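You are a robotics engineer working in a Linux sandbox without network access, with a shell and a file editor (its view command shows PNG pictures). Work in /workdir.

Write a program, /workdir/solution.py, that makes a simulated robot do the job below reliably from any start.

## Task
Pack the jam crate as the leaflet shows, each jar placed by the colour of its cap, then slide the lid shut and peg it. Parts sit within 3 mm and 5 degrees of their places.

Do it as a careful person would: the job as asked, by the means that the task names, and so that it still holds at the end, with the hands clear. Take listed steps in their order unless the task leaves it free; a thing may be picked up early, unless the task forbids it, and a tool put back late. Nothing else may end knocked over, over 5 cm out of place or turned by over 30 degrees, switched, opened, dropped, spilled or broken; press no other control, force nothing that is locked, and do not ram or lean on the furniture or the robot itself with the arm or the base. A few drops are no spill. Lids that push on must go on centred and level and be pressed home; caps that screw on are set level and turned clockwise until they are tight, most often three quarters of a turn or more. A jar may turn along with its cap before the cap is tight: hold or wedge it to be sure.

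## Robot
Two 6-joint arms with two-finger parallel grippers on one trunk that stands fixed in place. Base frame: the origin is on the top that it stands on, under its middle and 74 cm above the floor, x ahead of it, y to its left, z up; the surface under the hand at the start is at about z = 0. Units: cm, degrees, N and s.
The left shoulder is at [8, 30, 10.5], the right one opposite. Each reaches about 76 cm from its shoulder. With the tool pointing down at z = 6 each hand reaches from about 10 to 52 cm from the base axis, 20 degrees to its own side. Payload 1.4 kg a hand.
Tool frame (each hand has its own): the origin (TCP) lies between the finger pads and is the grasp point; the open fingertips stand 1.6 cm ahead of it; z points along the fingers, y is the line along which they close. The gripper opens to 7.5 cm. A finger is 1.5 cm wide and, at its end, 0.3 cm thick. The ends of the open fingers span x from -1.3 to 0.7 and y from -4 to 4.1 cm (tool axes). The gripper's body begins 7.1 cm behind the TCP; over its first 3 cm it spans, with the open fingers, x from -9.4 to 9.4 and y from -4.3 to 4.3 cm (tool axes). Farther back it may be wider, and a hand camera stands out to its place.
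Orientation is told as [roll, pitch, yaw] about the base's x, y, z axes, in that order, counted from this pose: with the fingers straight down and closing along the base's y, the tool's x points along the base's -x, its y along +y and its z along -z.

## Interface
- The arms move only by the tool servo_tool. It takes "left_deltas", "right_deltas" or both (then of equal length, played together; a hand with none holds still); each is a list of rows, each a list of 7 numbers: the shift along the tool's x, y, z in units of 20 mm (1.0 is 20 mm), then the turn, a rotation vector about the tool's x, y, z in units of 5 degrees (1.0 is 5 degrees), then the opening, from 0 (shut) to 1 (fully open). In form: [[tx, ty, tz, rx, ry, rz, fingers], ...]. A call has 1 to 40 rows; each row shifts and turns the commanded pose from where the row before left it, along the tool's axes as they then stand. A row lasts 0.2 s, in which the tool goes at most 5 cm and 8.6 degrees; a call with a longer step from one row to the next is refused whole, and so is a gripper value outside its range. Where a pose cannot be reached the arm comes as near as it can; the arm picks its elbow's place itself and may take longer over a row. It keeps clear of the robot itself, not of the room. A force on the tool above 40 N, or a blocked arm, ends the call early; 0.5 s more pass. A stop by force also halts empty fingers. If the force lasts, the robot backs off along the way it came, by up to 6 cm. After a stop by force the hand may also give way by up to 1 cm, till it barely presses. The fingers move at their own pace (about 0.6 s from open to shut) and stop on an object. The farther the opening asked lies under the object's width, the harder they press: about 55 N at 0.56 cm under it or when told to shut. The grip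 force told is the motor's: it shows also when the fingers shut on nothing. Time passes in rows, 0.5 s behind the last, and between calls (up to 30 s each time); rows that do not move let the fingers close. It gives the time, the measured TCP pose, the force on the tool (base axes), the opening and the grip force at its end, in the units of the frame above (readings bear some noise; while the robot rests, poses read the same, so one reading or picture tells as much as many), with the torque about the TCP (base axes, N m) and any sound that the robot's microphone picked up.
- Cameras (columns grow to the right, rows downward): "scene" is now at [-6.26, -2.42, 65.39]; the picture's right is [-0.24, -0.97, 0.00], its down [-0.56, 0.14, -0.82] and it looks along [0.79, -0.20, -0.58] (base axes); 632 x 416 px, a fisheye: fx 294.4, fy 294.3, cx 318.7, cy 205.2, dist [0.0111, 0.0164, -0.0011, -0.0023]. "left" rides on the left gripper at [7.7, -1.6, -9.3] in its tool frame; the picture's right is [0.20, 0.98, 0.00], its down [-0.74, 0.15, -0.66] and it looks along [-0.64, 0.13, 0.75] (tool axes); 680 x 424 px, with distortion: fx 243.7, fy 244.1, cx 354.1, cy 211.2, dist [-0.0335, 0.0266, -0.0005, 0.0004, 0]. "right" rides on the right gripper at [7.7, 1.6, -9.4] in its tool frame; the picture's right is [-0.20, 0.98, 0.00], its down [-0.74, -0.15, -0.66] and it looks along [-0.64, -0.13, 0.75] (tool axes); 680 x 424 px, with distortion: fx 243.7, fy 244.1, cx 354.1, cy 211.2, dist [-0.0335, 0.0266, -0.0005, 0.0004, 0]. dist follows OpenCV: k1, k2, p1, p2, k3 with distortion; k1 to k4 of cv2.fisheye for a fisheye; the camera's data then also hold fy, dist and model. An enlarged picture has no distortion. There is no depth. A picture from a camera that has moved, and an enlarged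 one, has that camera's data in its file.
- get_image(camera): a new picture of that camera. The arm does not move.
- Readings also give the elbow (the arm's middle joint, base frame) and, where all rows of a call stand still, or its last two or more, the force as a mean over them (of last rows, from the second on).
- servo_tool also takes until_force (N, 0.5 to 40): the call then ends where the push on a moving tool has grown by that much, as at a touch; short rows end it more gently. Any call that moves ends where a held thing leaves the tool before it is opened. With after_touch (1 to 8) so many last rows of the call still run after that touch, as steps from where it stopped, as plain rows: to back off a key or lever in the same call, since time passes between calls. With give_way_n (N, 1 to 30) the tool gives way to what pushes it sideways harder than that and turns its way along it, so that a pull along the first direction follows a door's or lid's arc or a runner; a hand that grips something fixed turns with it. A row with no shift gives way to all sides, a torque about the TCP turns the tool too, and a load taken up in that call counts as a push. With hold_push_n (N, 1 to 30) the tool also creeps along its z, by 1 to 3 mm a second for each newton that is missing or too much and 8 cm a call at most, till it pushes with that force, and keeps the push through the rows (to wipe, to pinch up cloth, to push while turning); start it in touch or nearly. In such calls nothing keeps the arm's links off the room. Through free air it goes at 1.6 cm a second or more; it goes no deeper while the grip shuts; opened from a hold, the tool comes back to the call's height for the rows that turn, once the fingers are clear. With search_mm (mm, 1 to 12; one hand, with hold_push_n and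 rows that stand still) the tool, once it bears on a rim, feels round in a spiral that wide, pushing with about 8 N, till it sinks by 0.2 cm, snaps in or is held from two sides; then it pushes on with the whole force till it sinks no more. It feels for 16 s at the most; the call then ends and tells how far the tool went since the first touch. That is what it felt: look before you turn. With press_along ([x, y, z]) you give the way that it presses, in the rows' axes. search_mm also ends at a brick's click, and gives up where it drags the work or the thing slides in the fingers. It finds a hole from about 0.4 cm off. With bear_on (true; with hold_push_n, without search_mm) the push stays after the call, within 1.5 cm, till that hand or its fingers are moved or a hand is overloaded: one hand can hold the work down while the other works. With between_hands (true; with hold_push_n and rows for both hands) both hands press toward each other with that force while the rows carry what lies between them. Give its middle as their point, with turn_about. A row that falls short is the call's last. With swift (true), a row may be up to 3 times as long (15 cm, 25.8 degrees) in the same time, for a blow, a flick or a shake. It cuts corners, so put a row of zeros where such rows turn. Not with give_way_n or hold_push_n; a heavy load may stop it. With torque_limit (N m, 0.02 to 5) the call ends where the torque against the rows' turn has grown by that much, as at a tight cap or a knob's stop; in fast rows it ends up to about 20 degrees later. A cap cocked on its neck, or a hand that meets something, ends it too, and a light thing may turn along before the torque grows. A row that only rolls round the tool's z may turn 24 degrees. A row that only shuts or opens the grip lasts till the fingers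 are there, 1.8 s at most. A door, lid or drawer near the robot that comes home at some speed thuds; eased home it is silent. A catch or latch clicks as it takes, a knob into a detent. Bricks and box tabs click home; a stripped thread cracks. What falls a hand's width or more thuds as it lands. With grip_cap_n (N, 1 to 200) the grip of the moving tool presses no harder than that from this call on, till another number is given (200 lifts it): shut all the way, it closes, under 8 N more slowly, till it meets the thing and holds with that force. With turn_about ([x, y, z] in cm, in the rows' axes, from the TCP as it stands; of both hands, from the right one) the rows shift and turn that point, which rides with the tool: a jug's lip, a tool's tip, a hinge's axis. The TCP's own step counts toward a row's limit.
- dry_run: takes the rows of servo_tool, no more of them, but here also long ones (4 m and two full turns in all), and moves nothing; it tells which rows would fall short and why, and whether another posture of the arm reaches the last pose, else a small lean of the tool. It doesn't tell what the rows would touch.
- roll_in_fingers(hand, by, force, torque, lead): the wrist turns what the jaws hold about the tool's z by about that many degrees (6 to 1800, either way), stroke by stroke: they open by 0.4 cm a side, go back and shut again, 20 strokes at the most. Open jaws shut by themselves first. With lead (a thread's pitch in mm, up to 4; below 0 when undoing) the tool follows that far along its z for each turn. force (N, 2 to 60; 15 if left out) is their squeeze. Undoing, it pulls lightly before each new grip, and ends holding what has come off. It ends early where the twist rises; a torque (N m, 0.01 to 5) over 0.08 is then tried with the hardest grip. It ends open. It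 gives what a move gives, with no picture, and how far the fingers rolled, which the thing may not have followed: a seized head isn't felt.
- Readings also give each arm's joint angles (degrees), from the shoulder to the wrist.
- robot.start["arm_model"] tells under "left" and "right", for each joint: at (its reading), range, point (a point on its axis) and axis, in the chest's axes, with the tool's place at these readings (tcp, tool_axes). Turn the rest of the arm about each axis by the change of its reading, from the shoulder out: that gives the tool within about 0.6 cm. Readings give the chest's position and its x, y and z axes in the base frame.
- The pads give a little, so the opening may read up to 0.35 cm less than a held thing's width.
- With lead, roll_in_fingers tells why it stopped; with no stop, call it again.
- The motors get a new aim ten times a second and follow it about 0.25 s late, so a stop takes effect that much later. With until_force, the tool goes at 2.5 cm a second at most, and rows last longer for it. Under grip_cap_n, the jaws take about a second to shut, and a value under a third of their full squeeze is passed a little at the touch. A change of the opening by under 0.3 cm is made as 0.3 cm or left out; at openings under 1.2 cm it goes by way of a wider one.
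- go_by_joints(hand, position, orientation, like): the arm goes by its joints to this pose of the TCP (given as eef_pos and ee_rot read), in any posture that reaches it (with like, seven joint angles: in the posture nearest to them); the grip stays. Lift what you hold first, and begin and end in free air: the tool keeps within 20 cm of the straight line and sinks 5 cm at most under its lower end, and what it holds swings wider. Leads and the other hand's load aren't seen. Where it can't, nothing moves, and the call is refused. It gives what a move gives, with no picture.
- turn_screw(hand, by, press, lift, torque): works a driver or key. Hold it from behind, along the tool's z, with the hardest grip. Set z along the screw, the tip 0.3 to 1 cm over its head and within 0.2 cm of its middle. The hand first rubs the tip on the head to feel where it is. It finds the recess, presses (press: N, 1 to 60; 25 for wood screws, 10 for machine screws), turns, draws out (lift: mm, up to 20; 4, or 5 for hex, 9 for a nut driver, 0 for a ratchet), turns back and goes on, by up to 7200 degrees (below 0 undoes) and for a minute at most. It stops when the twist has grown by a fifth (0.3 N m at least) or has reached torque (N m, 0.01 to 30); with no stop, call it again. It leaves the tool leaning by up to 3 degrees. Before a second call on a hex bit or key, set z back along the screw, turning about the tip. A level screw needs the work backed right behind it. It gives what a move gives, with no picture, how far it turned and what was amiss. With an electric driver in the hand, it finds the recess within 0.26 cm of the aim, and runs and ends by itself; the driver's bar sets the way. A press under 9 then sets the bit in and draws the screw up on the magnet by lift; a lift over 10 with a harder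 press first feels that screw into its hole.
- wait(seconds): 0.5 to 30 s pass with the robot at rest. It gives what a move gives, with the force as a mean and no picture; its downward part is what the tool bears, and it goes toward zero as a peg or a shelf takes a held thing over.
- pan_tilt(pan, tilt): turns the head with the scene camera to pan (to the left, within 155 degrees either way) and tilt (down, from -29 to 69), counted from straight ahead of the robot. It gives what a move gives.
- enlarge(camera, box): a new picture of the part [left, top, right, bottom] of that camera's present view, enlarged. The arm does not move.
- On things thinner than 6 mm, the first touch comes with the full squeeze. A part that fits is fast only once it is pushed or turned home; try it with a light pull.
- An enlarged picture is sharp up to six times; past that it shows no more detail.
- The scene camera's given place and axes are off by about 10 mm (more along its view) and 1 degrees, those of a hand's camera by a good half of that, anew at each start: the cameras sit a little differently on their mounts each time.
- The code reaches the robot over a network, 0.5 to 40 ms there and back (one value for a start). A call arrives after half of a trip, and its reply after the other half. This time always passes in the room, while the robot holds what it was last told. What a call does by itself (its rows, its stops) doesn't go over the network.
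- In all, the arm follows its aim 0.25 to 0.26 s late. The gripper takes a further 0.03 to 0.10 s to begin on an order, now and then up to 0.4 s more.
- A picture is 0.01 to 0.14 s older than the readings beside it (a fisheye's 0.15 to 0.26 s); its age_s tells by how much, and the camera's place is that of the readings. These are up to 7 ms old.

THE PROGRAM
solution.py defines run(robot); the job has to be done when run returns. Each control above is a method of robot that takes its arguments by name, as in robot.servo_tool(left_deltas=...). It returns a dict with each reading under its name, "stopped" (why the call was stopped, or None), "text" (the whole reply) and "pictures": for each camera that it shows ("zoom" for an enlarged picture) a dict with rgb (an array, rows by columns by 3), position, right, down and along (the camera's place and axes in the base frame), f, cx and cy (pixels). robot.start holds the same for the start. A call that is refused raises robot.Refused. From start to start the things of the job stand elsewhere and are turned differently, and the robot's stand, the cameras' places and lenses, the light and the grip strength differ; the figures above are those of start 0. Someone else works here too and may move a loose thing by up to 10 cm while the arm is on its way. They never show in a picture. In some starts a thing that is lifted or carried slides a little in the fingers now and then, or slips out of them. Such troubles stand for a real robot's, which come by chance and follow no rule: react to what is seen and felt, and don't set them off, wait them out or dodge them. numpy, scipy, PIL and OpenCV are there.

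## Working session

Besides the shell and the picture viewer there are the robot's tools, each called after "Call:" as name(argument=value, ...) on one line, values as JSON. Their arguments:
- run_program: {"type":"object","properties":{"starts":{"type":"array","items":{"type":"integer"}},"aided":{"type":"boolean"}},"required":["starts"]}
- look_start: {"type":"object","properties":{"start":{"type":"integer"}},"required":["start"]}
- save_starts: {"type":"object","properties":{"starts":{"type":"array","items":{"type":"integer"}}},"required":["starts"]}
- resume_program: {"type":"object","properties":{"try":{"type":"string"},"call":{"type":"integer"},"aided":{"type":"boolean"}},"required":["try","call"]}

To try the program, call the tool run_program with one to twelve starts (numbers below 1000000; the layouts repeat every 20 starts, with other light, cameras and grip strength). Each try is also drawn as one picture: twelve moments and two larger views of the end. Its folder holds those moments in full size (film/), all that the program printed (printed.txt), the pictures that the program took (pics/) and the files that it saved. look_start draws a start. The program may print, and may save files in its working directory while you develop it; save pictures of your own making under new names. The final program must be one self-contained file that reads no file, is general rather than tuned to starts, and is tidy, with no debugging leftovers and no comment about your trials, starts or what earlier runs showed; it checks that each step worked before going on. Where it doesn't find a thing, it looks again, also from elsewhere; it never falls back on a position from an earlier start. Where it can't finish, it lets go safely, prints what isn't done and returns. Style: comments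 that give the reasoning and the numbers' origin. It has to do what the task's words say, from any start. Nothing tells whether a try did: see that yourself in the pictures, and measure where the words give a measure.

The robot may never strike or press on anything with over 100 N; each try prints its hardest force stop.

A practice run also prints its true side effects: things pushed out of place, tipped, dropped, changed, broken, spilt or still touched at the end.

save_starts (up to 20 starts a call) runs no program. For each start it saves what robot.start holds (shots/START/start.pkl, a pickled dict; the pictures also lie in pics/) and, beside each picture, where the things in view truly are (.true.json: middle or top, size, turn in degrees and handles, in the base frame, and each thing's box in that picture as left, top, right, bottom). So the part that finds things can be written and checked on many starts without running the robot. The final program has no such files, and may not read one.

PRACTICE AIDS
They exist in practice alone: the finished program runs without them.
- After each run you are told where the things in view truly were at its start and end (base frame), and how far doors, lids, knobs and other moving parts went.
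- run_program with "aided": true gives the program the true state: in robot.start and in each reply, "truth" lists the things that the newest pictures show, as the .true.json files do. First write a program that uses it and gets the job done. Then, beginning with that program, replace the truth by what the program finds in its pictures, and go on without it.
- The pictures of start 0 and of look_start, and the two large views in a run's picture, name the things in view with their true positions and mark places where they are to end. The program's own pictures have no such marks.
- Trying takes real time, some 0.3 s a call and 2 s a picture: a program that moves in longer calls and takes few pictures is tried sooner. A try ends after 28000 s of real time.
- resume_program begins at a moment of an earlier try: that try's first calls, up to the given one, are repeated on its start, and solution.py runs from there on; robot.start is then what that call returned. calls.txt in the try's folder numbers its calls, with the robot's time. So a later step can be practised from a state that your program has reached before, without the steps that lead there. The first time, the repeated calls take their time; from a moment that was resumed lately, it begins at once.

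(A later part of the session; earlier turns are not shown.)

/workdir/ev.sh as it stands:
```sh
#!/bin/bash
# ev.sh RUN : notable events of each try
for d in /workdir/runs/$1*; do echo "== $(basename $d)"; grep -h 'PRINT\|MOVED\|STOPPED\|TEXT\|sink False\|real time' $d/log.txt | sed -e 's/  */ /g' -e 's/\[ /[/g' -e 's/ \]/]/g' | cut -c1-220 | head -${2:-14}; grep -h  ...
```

Call:
run_program(starts=[20,23,31,32,33,34,35,36,37,38,39,24], aided=true)

```text
start 20: the program ran to its end; ended at 549 s after 428 calls; force stops 0; side effects: none; picture: runs/019_start20/film.png
truly, at the start (base frame, cm): jam crate middle [37.3, 1.9, 4.5], turned -94.0 degrees; long divider middle [44.0, -25.0, 3.0], turned -90.0 degrees; short divider middle [38.5, -18.2, 3.0], turned -90.0 degrees; short divider middle [38.5, -31.8, 3.0], turned -90.0 degrees; strawberry jam jar middle [31.2, 21.9, 3.8], turned -123.0 degrees; quince jam jar middle [39.7, 31.0, 3.8], turned -109.0 degrees; plum jam jar middle [22.4, 21.7, 3.8], turned -95.0 degrees; gooseberry jam jar middle [40.0, 22.2, 3.8], turned -81.0 degrees; apricot jam jar middle [22.1, 30.5, 3.8], turned -67.0 degrees; blueberry jam jar middle [30.9, 30.7, 3.8], turned -53.0 degrees; sliding lid middle [28.0, -22.8, 3.0], turned -90.0 degrees; lid peg middle [27.5, -35.8, 2.3], turned -90.0 degrees; green tray middle [33.5, -25.0, 1.1], turned -90.0 degrees; green tray middle [31.1, 26.3, 0.8], turned -88.0 degrees; yellow t-shirt middle [43.7, 53.6, 3.4], its own corners (two of the hem, then the upper outer ends) [[43.7, 46.7, 0.2], [43.7, 52.4, 0.1], [53.0, 56.5, 0.1], [35.5, 47.7, 0.5]], the middle of its top edge [44.2, 62.7, 0.2], 21% lying open; jam crate leaflet middle [59.2, 8.4, 13.3], turned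 -88.0 degrees
truly, at the end (base frame, cm): jam crate middle [23.9, 2.3, 4.5], turned -90.0 degrees; long divider middle [23.9, 2.4, 3.2], turned -90.0 degrees; short divider middle [23.9, 5.4, 3.2], turned 179.0 degrees; short divider middle [23.9, -0.7, 3.2], turned 0.0 degrees; strawberry jam jar middle [26.9, 8.5, 4.0], turned 101.0 degrees; quince jam jar middle [27.0, 2.3, 4.0], turned -110.0 degrees; plum jam jar middle [27.0, -3.7, 4.0], turned -97.0 degrees; gooseberry jam jar middle [20.8, 8.5, 4.0], turned 153.0 degrees; apricot jam jar middle [21.0, 2.2, 4.0], turned -28.0 degrees; blueberry jam jar middle [21.0, -3.7, 4.0], turned -54.0 degrees; sliding lid middle [24.0, 1.6, 9.0], turned -90.0 degrees; lid peg middle [23.9, -7.5, 8.3], turned -70.0 degrees; green tray middle [31.1, 26.3, 0.8], turned -88.0 degrees; green tray middle [33.5, -25.0, 1.1], turned -90.0 degrees; yellow t-shirt middle [43.7, 53.6, 3.4], its own corners (two of the hem, then the upper outer ends) [[43.7, 46.7, 0.2], [43.7, 52.4, 0.1], [53.0, 56.5, 0.1], [35.5, 47.7, 0.5]], the middle of its top edge [44.2, 62.7, 0.2], 21% lying open

start 23: the program ran to its end; ended at 567 s after 417 calls; force stops 0; side effects: none; picture: runs/019_start23/film.png
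truly, at the start (base frame, cm): jam crate middle [27.9, 1.6, 4.5], turned 176.0 degrees; long divider middle [44.2, -26.2, 3.0], turned -94.0 degrees; short divider middle [39.2, -19.0, 3.0], turned -94.0 degrees; short divider middle [38.2, -32.6, 3.0], turned -94.0 degrees; strawberry jam jar middle [31.9, 22.1, 3.8], turned -123.0 degrees; quince jam jar middle [40.3, 31.2, 3.8], turned -109.0 degrees; plum jam jar middle [23.1, 21.7, 3.8], turned -95.0 degrees; gooseberry jam jar middle [40.7, 22.5, 3.8], turned -81.0 degrees; apricot jam jar middle [22.7, 30.5, 3.8], turned -67.0 degrees; blueberry jam jar middle [31.5, 30.9, 3.8], turned -53.0 degrees; sliding lid middle [28.4, -22.8, 3.0], turned -94.0 degrees; green tray middle [31.7, 26.5, 0.8], turned -88.0 degrees; green tray middle [33.7, -25.4, 1.1], turned -94.0 degrees; yellow t-shirt middle [43.7, 53.6, 3.4], its own corners (two of the hem, then the upper outer ends) [[43.7, 46.7, 0.2], [43.7, 52.4, 0.1], [53.0, 56.5, 0.1], [35.5, 47.7, 0.5]], the middle of its top edge [44.2, 62.7, 0.2], 21% lying open; jam crate leaflet middle [59.5, 7.2, 13.3], turned -90.0 degrees
truly, at the end (base frame, cm): jam crate middle [24.2, 3.0, 4.5], turned -92.0 degrees; long divider middle [24.2, 3.1, 3.2], turned -92.0 degrees; short divider middle [24.4, 6.2, 3.2], turned 178.0 degrees; short divider middle [24.1, 0.1, 3.2], turned 178.0 degrees; strawberry jam jar middle [27.5, 9.1, 4.0], turned 61.0 degrees; quince jam jar middle [27.3, 2.9, 4.0], turned -111.0 degrees; plum jam jar middle [27.0, -3.1, 4.0], turned -97.0 degrees; gooseberry jam jar middle [21.4, 9.3, 4.0], turned 133.0 degrees; apricot jam jar middle [21.4, 3.1, 4.0], turned -29.0 degrees; blueberry jam jar middle [21.1, -2.9, 4.0], turned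 -55.0 degrees; sliding lid middle [24.2, 2.3, 9.0], turned -92.0 degrees; lid peg middle [23.9, -6.8, 8.3], turned -72.0 degrees; green tray middle [31.7, 26.5, 0.8], turned -88.0 degrees; green tray middle [33.7, -25.4, 1.1], turned -94.0 degrees; yellow t-shirt middle [43.7, 53.6, 3.4], its own corners (two of the hem, then the upper outer ends) [[43.7, 46.7, 0.2], [43.7, 52.4, 0.1], [53.0, 56.5, 0.1], [35.5, 47.7, 0.5]], the middle of its top edge [44.2, 62.7, 0.2], 21% lying open

start 31: the program ran to its end; ended at 572 s after 427 calls; force stops 0; side effects: none; picture: runs/019_start31/film.png
truly, at the start (base frame, cm): jam crate middle [33.2, 3.3, 4.5], turned -86.0 degrees; long divider middle [43.5, -24.2, 3.0], turned -92.0 degrees; short divider middle [38.3, -17.2, 3.0], turned -92.0 degrees; short divider middle [37.8, -30.7, 3.0], turned -92.0 degrees; strawberry jam jar middle [34.2, 21.9, 3.8], turned -121.0 degrees; quince jam jar middle [42.4, 31.2, 3.8], turned -107.0 degrees; plum jam jar middle [25.4, 21.3, 3.8], turned -93.0 degrees; gooseberry jam jar middle [42.9, 22.4, 3.8], turned -79.0 degrees; apricot jam jar middle [24.8, 30.1, 3.8], turned -65.0 degrees; blueberry jam jar middle [33.6, 30.7, 3.8], turned -51.0 degrees; sliding lid middle [27.6, -21.3, 3.0], turned -92.0 degrees; lid peg middle [26.6, -34.3, 2.3], turned -92.0 degrees; green tray middle [33.9, 26.3, 0.8], turned -86.0 degrees; green tray middle [33.1, -23.7, 1.1], turned -92.0 degrees; yellow t-shirt middle [43.7, 53.6, 3.4], its own corners (two of the hem, then the upper outer ends) [[43.7, 46.7, 0.2], [43.7, 52.4, 0.1], [53.0, 56.5, 0.1], [35.5, 47.7, 0.5]], the middle of its top edge [44.2, 62.7, 0.2], 21% lying open; jam crate leaflet middle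 [59.6, 5.3, 13.3], turned -89.0 degrees
truly, at the end (base frame, cm): jam crate middle [24.7, 3.2, 4.5], turned -91.0 degrees; long divider middle [24.6, 3.2, 3.2], turned -91.0 degrees; short divider middle [24.6, 6.3, 3.2], turned 179.0 degrees; short divider middle [24.5, 0.1, 3.2], turned 179.0 degrees; strawberry jam jar middle [27.8, 9.3, 4.0], turned 24.0 degrees; quince jam jar middle [27.6, 3.2, 4.0], turned -107.0 degrees; plum jam jar middle [27.7, -2.9, 4.0], turned -98.0 degrees; gooseberry jam jar middle [21.8, 9.3, 4.0], turned 136.0 degrees; apricot jam jar middle [21.6, 3.2, 4.0], turned -25.0 degrees; blueberry jam jar middle [21.4, -2.9, 4.0], turned -53.0 degrees; sliding lid middle [24.7, 2.5, 9.0], turned -91.0 degrees; lid peg middle [24.5, -6.6, 8.3], turned -91.0 degrees; green tray middle [33.9, 26.3, 0.8], turned -86.0 degrees; green tray middle [33.1, -23.7, 1.1], turned -92.0 degrees; yellow t-shirt middle [43.7, 53.6, 3.4], its own corners (two of the hem, then the upper outer ends) [[43.7, 46.7, 0.2], [43.7, 52.4, 0.1], [53.0, 56.5, 0.1], [35.5, 47.7, 0.5]], the middle of its top edge [44.2, 62.7, 0.2], 21% lying open

start 32: the program ran to its end; ended at 582 s after 457 calls; force stops 0; side effects: none; picture: runs/019_start32/film.png
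truly, at the start (base frame, cm): jam crate middle [34.8, -1.9, 4.5], turned -18.0 degrees; long divider middle [44.1, -29.6, 3.0], turned -91.0 degrees; short divider middle [38.7, -22.8, 3.0], turned -91.0 degrees; short divider middle [38.5, -36.4, 3.0], turned -91.0 degrees; strawberry jam jar middle [33.3, 16.7, 3.8], turned -128.0 degrees; quince jam jar middle [42.4, 25.1, 3.8], turned -114.0 degrees; plum jam jar middle [24.5, 17.1, 3.8], turned -100.0 degrees; gooseberry jam jar middle [42.0, 16.3, 3.8], turned -86.0 degrees; apricot jam jar middle [24.9, 25.9, 3.8], turned -72.0 degrees; blueberry jam jar middle [33.7, 25.5, 3.8], turned -58.0 degrees; sliding lid middle [28.1, -27.2, 3.0], turned -91.0 degrees; green tray middle [33.6, -29.5, 1.1], turned -91.0 degrees; green tray middle [33.5, 21.1, 0.8], turned -93.0 degrees; yellow t-shirt middle [43.7, 48.6, 3.4], its own corners (two of the hem, then the upper outer ends) [[43.7, 41.7, 0.2], [43.7, 47.4, 0.1], [53.0, 51.5, 0.1], [35.5, 42.7, 0.5]], the middle of its top edge [44.2, 57.7, 0.2], 21% lying open; jam crate leaflet middle [60.2, 0.5, 13.3], turned -90.0 degrees
truly, at the end (base frame, cm): jam crate middle [23.3, -2.0, 4.5], turned -88.0 degrees; long divider middle [23.3, -2.0, 3.2], turned -88.0 degrees; short divider middle [23.2, 1.0, 3.2], turned -175.0 degrees; short divider middle [23.5, -5.0, 3.2], turned 1.0 degrees; strawberry jam jar middle [26.0, 4.3, 4.0], turned 78.0 degrees; quince jam jar middle [26.4, -1.8, 4.0], turned -112.0 degrees; plum jam jar middle [26.6, -7.9, 4.0], turned -97.0 degrees; gooseberry jam jar middle [20.0, 4.0, 4.0], turned 151.0 degrees; apricot jam jar middle [20.2, -2.2, 4.0], turned -90.0 degrees; blueberry jam jar middle [20.5, -8.3, 4.0],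 turned -55.0 degrees; sliding lid middle [23.2, -2.7, 9.0], turned -88.0 degrees; lid peg middle [23.6, -11.8, 8.3], turned -51.0 degrees; green tray middle [33.6, -29.5, 1.1], turned -91.0 degrees; yellow t-shirt middle [43.7, 48.6, 3.4], its own corners (two of the hem, then the upper outer ends) [[43.7, 41.7, 0.2], [43.7, 47.4, 0.1], [53.0, 51.5, 0.1], [35.5, 42.7, 0.5]], the middle of its top edge [44.2, 57.7, 0.2], 21% lying open; green tray middle [33.5, 21.1, 0.8], turned -93.0 degrees
23 Trouble: the crate is not where it should be

start 33: the program ran to its end; ended at 629 s after 479 calls; force stops 0; side effects: crate peg is still touched; picture: runs/019_start33/film.png
truly, at the start (base frame, cm): jam crate middle [33.8, 3.4, 4.5], turned -91.0 degrees; long divider middle [43.8, -25.6, 3.0], turned -96.0 degrees; short divider middle [39.0, -18.3, 3.0], turned -96.0 degrees; short divider middle [37.7, -31.8, 3.0], turned -96.0 degrees; strawberry jam jar middle [33.0, 21.6, 3.8], turned -125.0 degrees; quince jam jar middle [41.8, 30.4, 3.8], turned -111.0 degrees; plum jam jar middle [24.2, 21.6, 3.8], turned -97.0 degrees; gooseberry jam jar middle [41.8, 21.6, 3.8], turned -83.0 degrees; apricot jam jar middle [24.2, 30.4, 3.8], turned -69.0 degrees; blueberry jam jar middle [33.0, 30.4, 3.8], turned -55.0 degrees; sliding lid middle [28.1, -21.8, 3.0], turned -96.0 degrees; lid peg middle [26.3, -34.7, 2.3], turned -96.0 degrees; green tray middle [33.0, 26.0, 0.8], turned -90.0 degrees; green tray middle [33.4, -24.6, 1.1], turned -96.0 degrees; yellow t-shirt middle [43.7, 53.6, 3.4], its own corners (two of the hem, then the upper outer ends) [[43.7, 46.7, 0.2], [43.7, 52.4, 0.1], [53.0, 56.5, 0.1], [35.5, 47.7, 0.5]], the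 middle of its top edge [44.2, 62.7, 0.2], 21% lying open; jam crate leaflet middle [60.0, 6.0, 13.3], turned -90.0 degrees
truly, at the end (base frame, cm): jam crate middle [25.3, 3.6, 4.5], turned -90.0 degrees; long divider middle [25.3, 3.7, 3.2], turned -90.0 degrees; short divider middle [25.3, 6.7, 3.2], turned -180.0 degrees; short divider middle [25.4, 0.6, 3.2], turned 180.0 degrees; strawberry jam jar middle [28.3, 9.7, 4.0], turned 80.0 degrees; quince jam jar middle [28.3, 3.6, 4.0], turned -111.0 degrees; plum jam jar middle [28.4, -2.5, 4.0], turned -97.0 degrees; gooseberry jam jar middle [22.3, 9.7, 4.0], turned -10.0 degrees; apricot jam jar middle [22.3, 3.6, 4.0], turned -28.0 degrees; blueberry jam jar middle [22.3, -2.5, 4.0], turned -55.0 degrees; sliding lid middle [25.3, 2.9, 9.0], turned -90.0 degrees; lid peg middle [25.2, -6.2, 10.1], turned -78.0 degrees; green tray middle [33.0, 26.0, 0.8], turned -90.0 degrees; green tray middle [33.3, -24.6, 1.1], turned -96.0 degrees; yellow t-shirt middle [43.7, 53.6, 3.4], its own corners (two of the hem, then the upper outer ends) [[43.7, 46.7, 0.2], [43.7, 52.4, 0.1], [53.0, 56.5, 0.1], [35.5, 47.7, 0.5]], the middle of its top edge [44.2, 62.7, 0.2], 21% lying open; jam crate leaflet middle [60.0, 6.0, 13.3], turned -90.0 degrees
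23 Trouble: the crate is not where it should be
435 Trouble: the peg does not go down
456 Trouble: the peg does not go down
479 Trouble: the peg does not go down
479 Not done: peg

start 34: the program ran to its end; ended at 640 s after 479 calls; force stops 0; side effects: none; picture: runs/019_start34/film.png
truly, at the start (base frame, cm): jam crate middle [34.4, 9.5, 4.5], turned -178.0 degrees; long divider middle [43.6, -19.0, 3.0], turned -93.0 degrees; short divider middle [38.4, -11.9, 3.0], turned -93.0 degrees; short divider middle [37.7, -25.5, 3.0], turned -93.0 degrees; strawberry jam jar middle [33.0, 26.6, 3.8], turned -125.0 degrees; quince jam jar middle [41.8, 35.4, 3.8], turned -111.0 degrees; plum jam jar middle [24.2, 26.6, 3.8], turned -97.0 degrees; gooseberry jam jar middle [41.8, 26.6, 3.8], turned -83.0 degrees; apricot jam jar middle [24.2, 35.4, 3.8], turned -69.0 degrees; blueberry jam jar middle [33.0, 35.4, 3.8], turned -55.0 degrees; sliding lid middle [27.7, -15.9, 3.0], turned -93.0 degrees; lid peg middle [26.6, -28.9, 2.3], turned -93.0 degrees; green tray middle [33.0, 31.0, 0.8], turned -90.0 degrees; green tray middle [33.1, -18.4, 1.1], turned -93.0 degrees; jam crate leaflet middle [58.9, 7.6, 13.3], turned -89.0 degrees; yellow t-shirt middle [43.7, 58.6, 3.4], its own corners (two of the hem, then the upper outer ends) [[43.7, 51.7, 0.2], [43.7, 57.4, 0.1], [53.0, 61.5, 0.1], [35.5, 52.7, 0.5]], the middle of its top edge [44.2, 67.7, 0.2], 21% lying open
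truly, at the end (base frame, cm): jam crate middle [27.1, 8.4, 4.5], turned -89.0 degrees; long divider middle [27.0, 8.4, 3.2], turned -89.0 degrees; short divider middle [27.0, 11.5, 3.2], turned -180.0 degrees; short divider middle [27.1, 5.3, 3.2], turned -178.0 degrees; strawberry jam jar middle [30.1, 14.5, 4.0], turned 100.0 degrees; quince jam jar middle [30.1, 8.4, 4.0], turned -111.0 degrees; plum jam jar middle [30.2, 2.3, 4.0], turned -119.0 degrees; gooseberry jam jar middle [24.0, 14.5, 4.0], turned 127.0 degrees; apricot jam jar middle [24.1, 8.4, 4.0], turned -52.0 degrees; blueberry jam jar middle [24.1, 2.2, 4.0], turned -55.0 degrees; sliding lid middle [27.0, 7.7, 9.0], turned -89.0 degrees; lid peg middle [27.1, -1.4, 8.3], turned -90.0 degrees; green tray middle [33.0, 31.0, 0.8], turned -90.0 degrees; green tray middle [33.1, -18.4, 1.1], turned -93.0 degrees; yellow t-shirt middle [43.7, 58.6, 3.4], its own corners (two of the hem, then the upper outer ends) [[43.7, 51.7, 0.2], [43.7, 57.4, 0.1], [53.0, 61.5, 0.1], [35.5, 52.7, 0.5]], the middle of its top edge [44.2, 67.7, 0.2], 21% lying open
25 Trouble: the crate is not where it should be
123 Trouble: the crate is not where it should be

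start 35: the program ran to its end; ended at 579 s after 430 calls; force stops 0; side effects: none; picture: runs/019_start35/film.png
truly, at the start (base frame, cm): jam crate middle [32.7, 4.9, 4.5], turned -19.0 degrees; long divider middle [43.9, -24.6, 3.0], turned -93.0 degrees; short divider middle [38.8, -17.4, 3.0], turned -93.0 degrees; short divider middle [38.1, -31.0, 3.0], turned -93.0 degrees; strawberry jam jar middle [33.0, 21.6, 3.8], turned -125.0 degrees; quince jam jar middle [41.8, 30.4, 3.8], turned -111.0 degrees; plum jam jar middle [24.2, 21.6, 3.8], turned -97.0 degrees; gooseberry jam jar middle [41.8, 21.6, 3.8], turned -83.0 degrees; apricot jam jar middle [24.2, 30.4, 3.8], turned -69.0 degrees; blueberry jam jar middle [33.0, 30.4, 3.8], turned -55.0 degrees; sliding lid middle [28.1, -21.4, 3.0], turned -93.0 degrees; green tray middle [33.0, 26.0, 0.8], turned -90.0 degrees; green tray middle [33.4, -24.0, 1.1], turned -93.0 degrees; yellow t-shirt middle [43.7, 53.6, 3.4], its own corners (two of the hem, then the upper outer ends) [[43.7, 46.7, 0.2], [43.7, 52.4, 0.1], [53.0, 56.5, 0.1], [35.5, 47.7, 0.5]], the middle of its top edge [44.2, 62.7, 0.2], 21% lying open; jam crate leaflet middle [60.0, 6.0, 13.3], turned -90.0 degrees
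truly, at the end (base frame, cm): jam crate middle [22.8, 3.4, 4.5], turned -88.0 degrees; long divider middle [22.8, 3.4, 3.2], turned -88.0 degrees; short divider middle [22.7, 6.5, 3.2], turned -177.0 degrees; short divider middle [22.9, 0.4, 3.2], turned -179.0 degrees; strawberry jam jar middle [25.7, 9.7, 4.0], turned 41.0 degrees; quince jam jar middle [25.8, 3.5, 4.0], turned -110.0 degrees; plum jam jar middle [26.1, -2.5, 4.0], turned -96.0 degrees; gooseberry jam jar middle [19.5, 9.4, 4.0], turned 153.0 degrees; apricot jam jar middle [20.0, 3.3, 4.0], turned -28.0 degrees; blueberry jam jar middle [20.0, -2.8, 4.0], turned -55.0 degrees; sliding lid middle [22.8, 2.7, 9.0], turned -88.0 degrees; lid peg middle [23.1, -6.4, 8.3], turned -83.0 degrees; green tray middle [33.0, 26.0, 0.8], turned -90.0 degrees; green tray middle [33.4, -24.0, 1.1], turned -93.0 degrees; yellow t-shirt middle [43.7, 53.6, 3.4], its own corners (two of the hem, then the upper outer ends) [[43.7, 46.7, 0.2], [43.7, 52.4, 0.1], [53.0, 56.5, 0.1], [35.5, 47.7, 0.5]], the middle of its top edge [44.2, 62.7, 0.2], 21% lying open
23 Trouble: the crate is not where it should be

start 36: the program ran to its end; ended at 587 s after 430 calls; force stops 0; side effects: none; picture: runs/019_start36/film.png
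truly, at the start (base frame, cm): jam crate middle [33.0, 1.6, 4.5], turned 85.0 degrees; long divider middle [44.0, -25.0, 3.0], turned -90.0 degrees; short divider middle [38.5, -18.2, 3.0], turned -90.0 degrees; short divider middle [38.5, -31.8, 3.0], turned -90.0 degrees; strawberry jam jar middle [33.0, 21.6, 3.8], turned -125.0 degrees; quince jam jar middle [41.8, 30.4, 3.8], turned -111.0 degrees; plum jam jar middle [24.2, 21.6, 3.8], turned -97.0 degrees; gooseberry jam jar middle [41.8, 21.6, 3.8], turned -83.0 degrees; apricot jam jar middle [24.2, 30.4, 3.8], turned -69.0 degrees; blueberry jam jar middle [33.0, 30.4, 3.8], turned -55.0 degrees; sliding lid middle [28.0, -22.8, 3.0], turned -90.0 degrees; lid peg middle [27.5, -35.8, 2.3], turned -90.0 degrees; green tray middle [33.0, 26.0, 0.8], turned -90.0 degrees; green tray middle [33.5, -25.0, 1.1], turned -90.0 degrees; yellow t-shirt middle [43.7, 53.6, 3.4], its own corners (two of the hem, then the upper outer ends) [[43.7, 46.7, 0.2], [43.7, 52.4, 0.1], [53.0, 56.5, 0.1], [35.5, 47.7, 0.5]], the middle of its top edge [44.2, 62.7, 0.2], 21% lying open; jam crate leaflet middle [59.1, 8.2, 13.3], turned -89.0 degrees
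truly, at the end (base frame, cm): jam crate middle [22.8, 3.0, 4.5], turned -89.0 degrees; long divider middle [22.8, 3.1, 3.2], turned -89.0 degrees; short divider middle [22.8, 6.1, 3.2], turned -180.0 degrees; short divider middle [22.8, 0.0, 3.2], turned 1.0 degrees; strawberry jam jar middle [25.8, 9.1, 4.0], turned 61.0 degrees; quince jam jar middle [25.9, 3.0, 4.0], turned -110.0 degrees; plum jam jar middle [25.8, -3.1, 4.0], turned -97.0 degrees; gooseberry jam jar middle [19.7, 9.1, 4.0], turned -7.0 degrees; apricot jam jar middle [19.8, 2.9, 4.0], turned -28.0 degrees; blueberry jam jar middle [20.1, -3.1, 4.0], turned -55.0 degrees; sliding lid middle [22.7, 2.3, 9.0], turned -89.0 degrees; lid peg middle [22.8, -6.8, 8.3], turned -70.0 degrees; green tray middle [33.0, 26.0, 0.8], turned -90.0 degrees; green tray middle [33.5, -25.0, 1.1], turned -90.0 degrees; yellow t-shirt middle [43.7, 53.6, 3.4], its own corners (two of the hem, then the upper outer ends) [[43.7, 46.7, 0.2], [43.7, 52.4, 0.1], [53.0, 56.5, 0.1], [35.5, 47.7, 0.5]], the middle of its top edge [44.2, 62.7, 0.2], 21% lying open

start 37: the program ran to its end; ended at 561 s after 436 calls; force stops 0; side effects: none; picture: runs/019_start37/film.png
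truly, at the start (base frame, cm): jam crate middle [33.7, 2.3, 4.5], turned -99.0 degrees; long divider middle [44.0, -25.0, 3.0], turned -90.0 degrees; short divider middle [38.5, -18.2, 3.0], turned -90.0 degrees; short divider middle [38.5, -31.8, 3.0], turned -90.0 degrees; strawberry jam jar middle [33.0, 21.6, 3.8], turned -125.0 degrees; quince jam jar middle [41.8, 30.4, 3.8], turned -111.0 degrees; plum jam jar middle [24.2, 21.6, 3.8], turned -97.0 degrees; gooseberry jam jar middle [41.8, 21.6, 3.8], turned -83.0 degrees; apricot jam jar middle [24.2, 30.4, 3.8], turned -69.0 degrees; blueberry jam jar middle [33.0, 30.4, 3.8], turned -55.0 degrees; sliding lid middle [28.0, -22.8, 3.0], turned -90.0 degrees; green tray middle [33.0, 26.0, 0.8], turned -90.0 degrees; green tray middle [33.5, -25.0, 1.1], turned -90.0 degrees; yellow t-shirt middle [43.7, 53.6, 3.4], its own corners (two of the hem, then the upper outer ends) [[43.7, 46.7, 0.2], [43.7, 52.4, 0.1], [53.0, 56.5, 0.1], [35.5, 47.7, 0.5]], the middle of its top edge [44.2, 62.7, 0.2], 21% lying open; jam crate leaflet middle [58.2, 4.9, 13.3], turned -90.0 degrees
truly, at the end (base frame, cm): jam crate middle [23.0, 1.7, 4.5], turned -91.0 degrees; long divider middle [23.1, 1.8, 3.2], turned -91.0 degrees; short divider middle [23.1, 4.8, 3.2], turned 177.0 degrees; short divider middle [23.0, -1.3, 3.2], turned 0.0 degrees; strawberry jam jar middle [26.1, 8.0, 4.0], turned 99.0 degrees; quince jam jar middle [26.1, 1.7, 4.0], turned -111.0 degrees; plum jam jar middle [26.0, -4.3, 4.0], turned -99.0 degrees; gooseberry jam jar middle [20.1, 8.0, 4.0], turned 151.0 degrees; apricot jam jar middle [20.0, 1.9, 4.0], turned -30.0 degrees; blueberry jam jar middle [20.2, -4.2, 4.0], turned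 -56.0 degrees; sliding lid middle [23.1, 1.1, 9.0], turned -91.0 degrees; lid peg middle [22.9, -8.0, 8.3], turned -71.0 degrees; green tray middle [33.0, 26.0, 0.8], turned -90.0 degrees; green tray middle [33.6, -25.0, 1.1], turned -90.0 degrees; yellow t-shirt middle [43.7, 53.6, 3.4], its own corners (two of the hem, then the upper outer ends) [[43.7, 46.7, 0.2], [43.7, 52.4, 0.1], [53.0, 56.5, 0.1], [35.5, 47.7, 0.5]], the middle of its top edge [44.2, 62.7, 0.2], 21% lying open

start 38: the program ran to its end; ended at 536 s after 414 calls; force stops 0; side effects: none; picture: runs/019_start38/film.png
truly, at the start (base frame, cm): jam crate middle [23.5, -1.9, 4.5], turned -178.0 degrees; long divider middle [39.0, -30.0, 3.0], turned -90.0 degrees; short divider middle [33.5, -23.2, 3.0], turned -90.0 degrees; short divider middle [33.5, -36.8, 3.0], turned -90.0 degrees; strawberry jam jar middle [28.0, 16.6, 3.8], turned -125.0 degrees; quince jam jar middle [36.8, 25.4, 3.8], turned -111.0 degrees; plum jam jar middle [19.2, 16.6, 3.8], turned -97.0 degrees; gooseberry jam jar middle [36.8, 16.6, 3.8], turned -83.0 degrees; apricot jam jar middle [19.2, 25.4, 3.8], turned -69.0 degrees; blueberry jam jar middle [28.0, 25.4, 3.8], turned -55.0 degrees; sliding lid middle [23.0, -27.8, 3.0], turned -90.0 degrees; green tray middle [28.5, -30.0, 1.1], turned -90.0 degrees; green tray middle [28.0, 21.0, 0.8], turned -90.0 degrees; yellow t-shirt middle [38.7, 48.6, 3.4], its own corners (two of the hem, then the upper outer ends) [[38.7, 41.7, 0.2], [38.7, 47.4, 0.1], [48.0, 51.5, 0.1], [30.5, 42.7, 0.5]], the middle of its top edge [39.2, 57.7, 0.2], 21% lying open; jam crate leaflet middle [54.8, 0.0, 13.3], turned -89.0 degrees
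truly, at the end (base frame, cm): jam crate middle [23.3, -2.3, 4.5], turned -91.0 degrees; long divider middle [23.4, -2.3, 3.2], turned -91.0 degrees; short divider middle [23.4, 0.8, 3.2], turned 179.0 degrees; short divider middle [23.2, -5.3, 3.2], turned -1.0 degrees; strawberry jam jar middle [26.6, 3.8, 4.0], turned 99.0 degrees; quince jam jar middle [26.4, -2.3, 4.0], turned -112.0 degrees; plum jam jar middle [26.5, -8.3, 4.0], turned -99.0 degrees; gooseberry jam jar middle [20.4, 4.0, 4.0], turned 171.0 degrees; apricot jam jar middle [20.5, -2.2, 4.0], turned -90.0 degrees; blueberry jam jar middle [20.3, -8.3, 4.0], turned -56.0 degrees; sliding lid middle [23.2, -3.0, 9.0], turned -91.0 degrees; lid peg middle [23.1, -12.1, 8.3], turned -52.0 degrees; green tray middle [28.5, -30.0, 1.1], turned -90.0 degrees; yellow t-shirt middle [38.7, 48.6, 3.4], its own corners (two of the hem, then the upper outer ends) [[38.7, 41.7, 0.2], [38.7, 47.4, 0.1], [48.0, 51.5, 0.1], [30.5, 42.7, 0.5]], the middle of its top edge [39.2, 57.7, 0.2], 21% lying open; green tray middle [28.0, 21.0, 0.8], turned -90.0 degrees

start 39: the program ran to its end; ended at 554 s after 426 calls; force stops 0; side effects: none; picture: runs/019_start39/film.png
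truly, at the start (base frame, cm): jam crate middle [28.3, 2.0, 4.5], turned 177.0 degrees; long divider middle [44.0, -25.0, 3.0], turned -90.0 degrees; short divider middle [38.5, -18.2, 3.0], turned -90.0 degrees; short divider middle [38.5, -31.8, 3.0], turned -90.0 degrees; strawberry jam jar middle [33.9, 21.7, 3.8], turned -127.0 degrees; quince jam jar middle [42.9, 30.3, 3.8], turned -113.0 degrees; plum jam jar middle [25.1, 22.0, 3.8], turned -99.0 degrees; gooseberry jam jar middle [42.7, 21.5, 3.8], turned -85.0 degrees; apricot jam jar middle [25.3, 30.8, 3.8], turned -71.0 degrees; blueberry jam jar middle [34.1, 30.5, 3.8], turned -57.0 degrees; sliding lid middle [28.0, -22.8, 3.0], turned -90.0 degrees; lid peg middle [27.5, -35.8, 2.3], turned -90.0 degrees; green tray middle [34.0, 26.1, 0.8], turned -92.0 degrees; green tray middle [33.5, -25.0, 1.1], turned -90.0 degrees; yellow t-shirt middle [43.7, 53.6, 3.4], its own corners (two of the hem, then the upper outer ends) [[43.7, 46.7, 0.2], [43.7, 52.4, 0.1], [53.0, 56.5, 0.1], [35.5, 47.7, 0.5]], the middle of its top edge [44.2, 62.7, 0.2], 21% lying open; jam crate leaflet middle [60.0, -2.3, 13.3], turned -91.0 degrees
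truly, at the end (base frame, cm): jam crate middle [23.8, 2.4, 4.5], turned -91.0 degrees; long divider middle [23.9, 2.4, 3.2], turned -91.0 degrees; short divider middle [23.8, 5.5, 3.2], turned 179.0 degrees; short divider middle [23.8, -0.6, 3.2], turned 180.0 degrees; strawberry jam jar middle [26.8, 8.5, 4.0], turned 56.0 degrees; quince jam jar middle [26.9, 2.3, 4.0], turned -114.0 degrees; plum jam jar middle [26.9, -3.7, 4.0], turned -100.0 degrees; gooseberry jam jar middle [20.9, 8.6, 4.0], turned -11.0 degrees; apricot jam jar middle [20.8, 2.5, 4.0], turned -32.0 degrees; blueberry jam jar middle [21.0, -3.5, 4.0], turned -57.0 degrees; sliding lid middle [23.8, 1.7, 9.0], turned -91.0 degrees; lid peg middle [23.7, -7.4, 8.3], turned -70.0 degrees; green tray middle [33.5, -25.0, 1.1], turned -90.0 degrees; green tray middle [34.0, 26.1, 0.8], turned -92.0 degrees; yellow t-shirt middle [43.7, 53.6, 3.4], its own corners (two of the hem, then the upper outer ends) [[43.7, 46.7, 0.2], [43.7, 52.4, 0.1], [53.0, 56.5, 0.1], [35.5, 47.7, 0.5]], the middle of its top edge [44.2, 62.7, 0.2], 21% lying open

start 24: the program ran to its end; ended at 579 s after 423 calls; force stops 0; side effects: none; picture: runs/019_start24/film.png
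truly, at the start (base frame, cm): jam crate middle [32.8, 0.9, 4.5], turned 9.0 degrees; long divider middle [44.0, -25.0, 3.0], turned -90.0 degrees; short divider middle [38.5, -18.2, 3.0], turned -90.0 degrees; short divider middle [38.5, -31.8, 3.0], turned -90.0 degrees; strawberry jam jar middle [33.4, 21.8, 3.8], turned -127.0 degrees; quince jam jar middle [42.4, 30.3, 3.8], turned -113.0 degrees; plum jam jar middle [24.6, 22.0, 3.8], turned -99.0 degrees; gooseberry jam jar middle [42.2, 21.5, 3.8], turned -85.0 degrees; apricot jam jar middle [24.8, 30.8, 3.8], turned -71.0 degrees; blueberry jam jar middle [33.6, 30.6, 3.8], turned -57.0 degrees; sliding lid middle [28.0, -22.8, 3.0], turned -90.0 degrees; lid peg middle [27.5, -35.8, 2.3], turned -90.0 degrees; green tray middle [33.5, 26.2, 0.8], turned -92.0 degrees; green tray middle [33.5, -25.0, 1.1], turned -90.0 degrees; yellow t-shirt middle [43.7, 53.6, 3.4], its own corners (two of the hem, then the upper outer ends) [[43.7, 46.7, 0.2], [43.7, 52.4, 0.1], [53.0, 56.5, 0.1], [35.5, 47.7, 0.5]], the middle of its top edge [44.2, 62.7, 0.2], 21% lying open; jam crate leaflet middle [58.8, 5.5, 13.3], turned -91.0 degrees
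truly, at the end (base frame, cm): jam crate middle [22.7, 3.5, 4.5], turned -90.0 degrees; long divider middle [22.7, 3.6, 3.2], turned -90.0 degrees; short divider middle [22.7, 6.7, 3.2], turned 179.0 degrees; short divider middle [22.7, 0.5, 3.2], turned 0.0 degrees; strawberry jam jar middle [25.8, 9.7, 4.0], turned 19.0 degrees; quince jam jar middle [25.8, 3.4, 4.0], turned -107.0 degrees; plum jam jar middle [25.6, -2.5, 4.0], turned -98.0 degrees; gooseberry jam jar middle [19.6, 9.7, 4.0], turned 151.0 degrees; apricot jam jar middle [19.8, 3.5, 4.0], turned -33.0 degrees; blueberry jam jar middle [19.9, -2.5, 4.0], turned -55.0 degrees; sliding lid middle [22.7, 2.7, 9.0], turned -90.0 degrees; lid peg middle [22.8, -6.3, 8.3], turned -73.0 degrees; green tray middle [33.5, 26.2, 0.8], turned -92.0 degrees; green tray middle [33.4, -25.0, 1.1], turned -90.0 degrees; yellow t-shirt middle [43.7, 53.6, 3.4], its own corners (two of the hem, then the upper outer ends) [[43.7, 46.7, 0.2], [43.7, 52.4, 0.1], [53.0, 56.5, 0.1], [35.5, 47.7, 0.5]], the middle of its top edge [44.2, 62.7, 0.2], 21% lying open
```

```bash
cd /workdir; ./ev.sh 019 16
```

```text
== 019_start20
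real time 1117
 [23.9, 2.3] -90.0 | red [-0.1 -0.05] | pur [-0.1 0.05] | yel [0. 0.05] | gre [-0.1 -0.05] | blu [-0.1 0.15] | ora [0.1 0.15] | fir [-0.05 0.] yaw -1.0 | sec [-0.05 0.] yaw 0.0
== 019_start23
real time 1134
 [24.2, 3.0] -92.0 | red [-0.11 0.04] | pur [-0.1 -0.04] | yel [-0.01 0.05] | gre [-0.1 0.03] | blu [0. 0.16] | ora [-0. 0.25] | fir [-0.16 0.09] yaw 0.0 | sec [-0.05 0.] yaw 0.0
== 019_start24
328 MOVED orange jar [0.29 -0.02 -0.19 -0.04 -1.81 -0.01]
404 MOVED peg [-0.55 0.03 -0.28 -0.09 2.92 0.02]
real time 1202
 [22.7, 3.5] -90.0 | red [0. 0.05] | pur [-0.1 -0.15] | yel [0.1 -0.05] | gre [-0.1 -0.05] | blu [-0.1 0.25] | ora [0. 0.15] | fir [-0.15 0.] yaw -1.0 | sec [-0.05 0.] yaw 0.0
== 019_start31
real time 1162
 [24.6, 3.1] -91.0 | red [-0.05 -0.06] | pur [-0.16 0.15] | yel [-0.15 -0.05] | gre [-0.05 0.14] | blu [-0.05 -0.04] | ora [-0.05 0.05] | fir [-0.05 -0.05] yaw 0.0 | sec [-0.05 -0.05] yaw 0.0
== 019_start32
23 PRINT Trouble: the crate is not where it should be
322 MOVED crate [-0.1 0.23 0.09 0.1 0.08 0.36]
real time 1170
 [23.3, -2.0] -88.0 | red [-0.1 -0.13] | pur [0.01 0.04] | yel [-0.09 0.06] | gre [-0.01 -0.04] | blu [0.1 0.03] | ora [0.19 -0.06] | fir [0.05 0.] yaw 3.0 | sec [-0.04 0.1] yaw -1.0
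== 019_start33
23 PRINT Trouble: the crate is not where it should be
52 MOVED crate [2.54 0.92 -0.4 -2.71 -2.55 2.97]
136 MOVED second short divider [0.2 0.01 0.01 0.18 -0.45 -0.24]
278 MOVED green jar [0.05 -0. -0.33 0.25 -0.97 0.03]
422 MOVED peg [-0.16 0.06 -0.2 0.11 -2.74 -0.]
435 PRINT Trouble: the peg does not go down
456 PRINT Trouble: the peg does not go down
458 MOVED peg [0.43 -0.01 0.08 -0.08 -7.55 -0.01]
479 PRINT Trouble: the peg does not go down
479 PRINT Not done: peg
real time 1272
 [25.3, 3.6] -90.0 | red [0. -0.05] | pur [0. 0.05] | yel [0.1 -0.05] | gre [0. 0.05] | blu [0. 0.05] | ora [0. 0.05] | fir [-0.05 0.] yaw 0.0 | sec [-0.05 0.1] yaw 0.0
== 019_start34
25 PRINT Trouble: the crate is not where it should be
123 PRINT Trouble: the crate is not where it should be
real time 1265
 [27.1, 8.3] -89.0 | red [-0.05 0.06] | pur [-0.05 -0.06] | yel [-0.05 -0.05] | gre [-0.15 0.06] | blu [-0.05 -0.06] | ora [-0.15 0.05] | fir [-0.15 -0.04] yaw -1.0 | sec [-0.05 -0.05] yaw 1.0
== 019_start35
23 PRINT Trouble: the crate is not where it should be
real time 1191
 [22.8, 3.3] -88.0 | red [-0.19 0.07] | pur [-0.19 0.05] | yel [-0.1 -0.04] | gre [-0.11 -0.04] | blu [-0.1 0.14] | ora [-0.1 0.25] | fir [-0.15 0.01] yaw 1.0 | sec [-0.05 -0.] yaw -1.0
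== 019_start36
313 MOVED blue jar [-0.25 0.03 -0.38 -0.32 3.17 0.01]
real time 1173
 [22.8, 3.0] -90.0 | red [0. -0.05] | pur [0. -0.05] | yel [0.1 0.05] | gre [0. -0.05] | blu [0. 0.25] | ora [0.1 0.05] | fir [-0.05 0.] yaw 0.0 | sec [0.05 0.] yaw 1.0
== 019_start37
315 MOVED blue jar [-0.24 -0.01 0.09 0.11 0.97 -0.01]
real time 1143
 [23.0, 1.7] -91.0 | red [-0.25 -0.06] | pur [-0.15 0.05] | yel [-0.05 0.05] | gre [-0.15 0.04] | blu [-0.15 0.35] | ora [-0.15 -0.05] | fir [-0.05 0.05] yaw -2.0 | sec [-0.05 0.05] yaw 1.0
== 019_start38
real time 1099
 [23.3, -2.3] -91.0 | red [-0.06 0.14] | pur [-0.16 0.25] | yel [0.05 0.05] | gre [-0.05 0.04] | blu [-0.05 0.16] | ora [-0.05 0.25] | fir [-0.05 0.05] yaw 0.0 | sec [-0.05 -0.05] yaw 0.0
== 019_start39
real time 1157
 [23.8, 2.4] -91.0 | red [-0.05 -0.16] | pur [-0.06 0.16] | yel [0.05 0.05] | gre [-0.05 0.04] | blu [-0.05 0.36] | ora [-0.05 0.05] | fir [-0.05 -0.05] yaw 0.0 | sec [0.05 0.05] yaw 1.0
```

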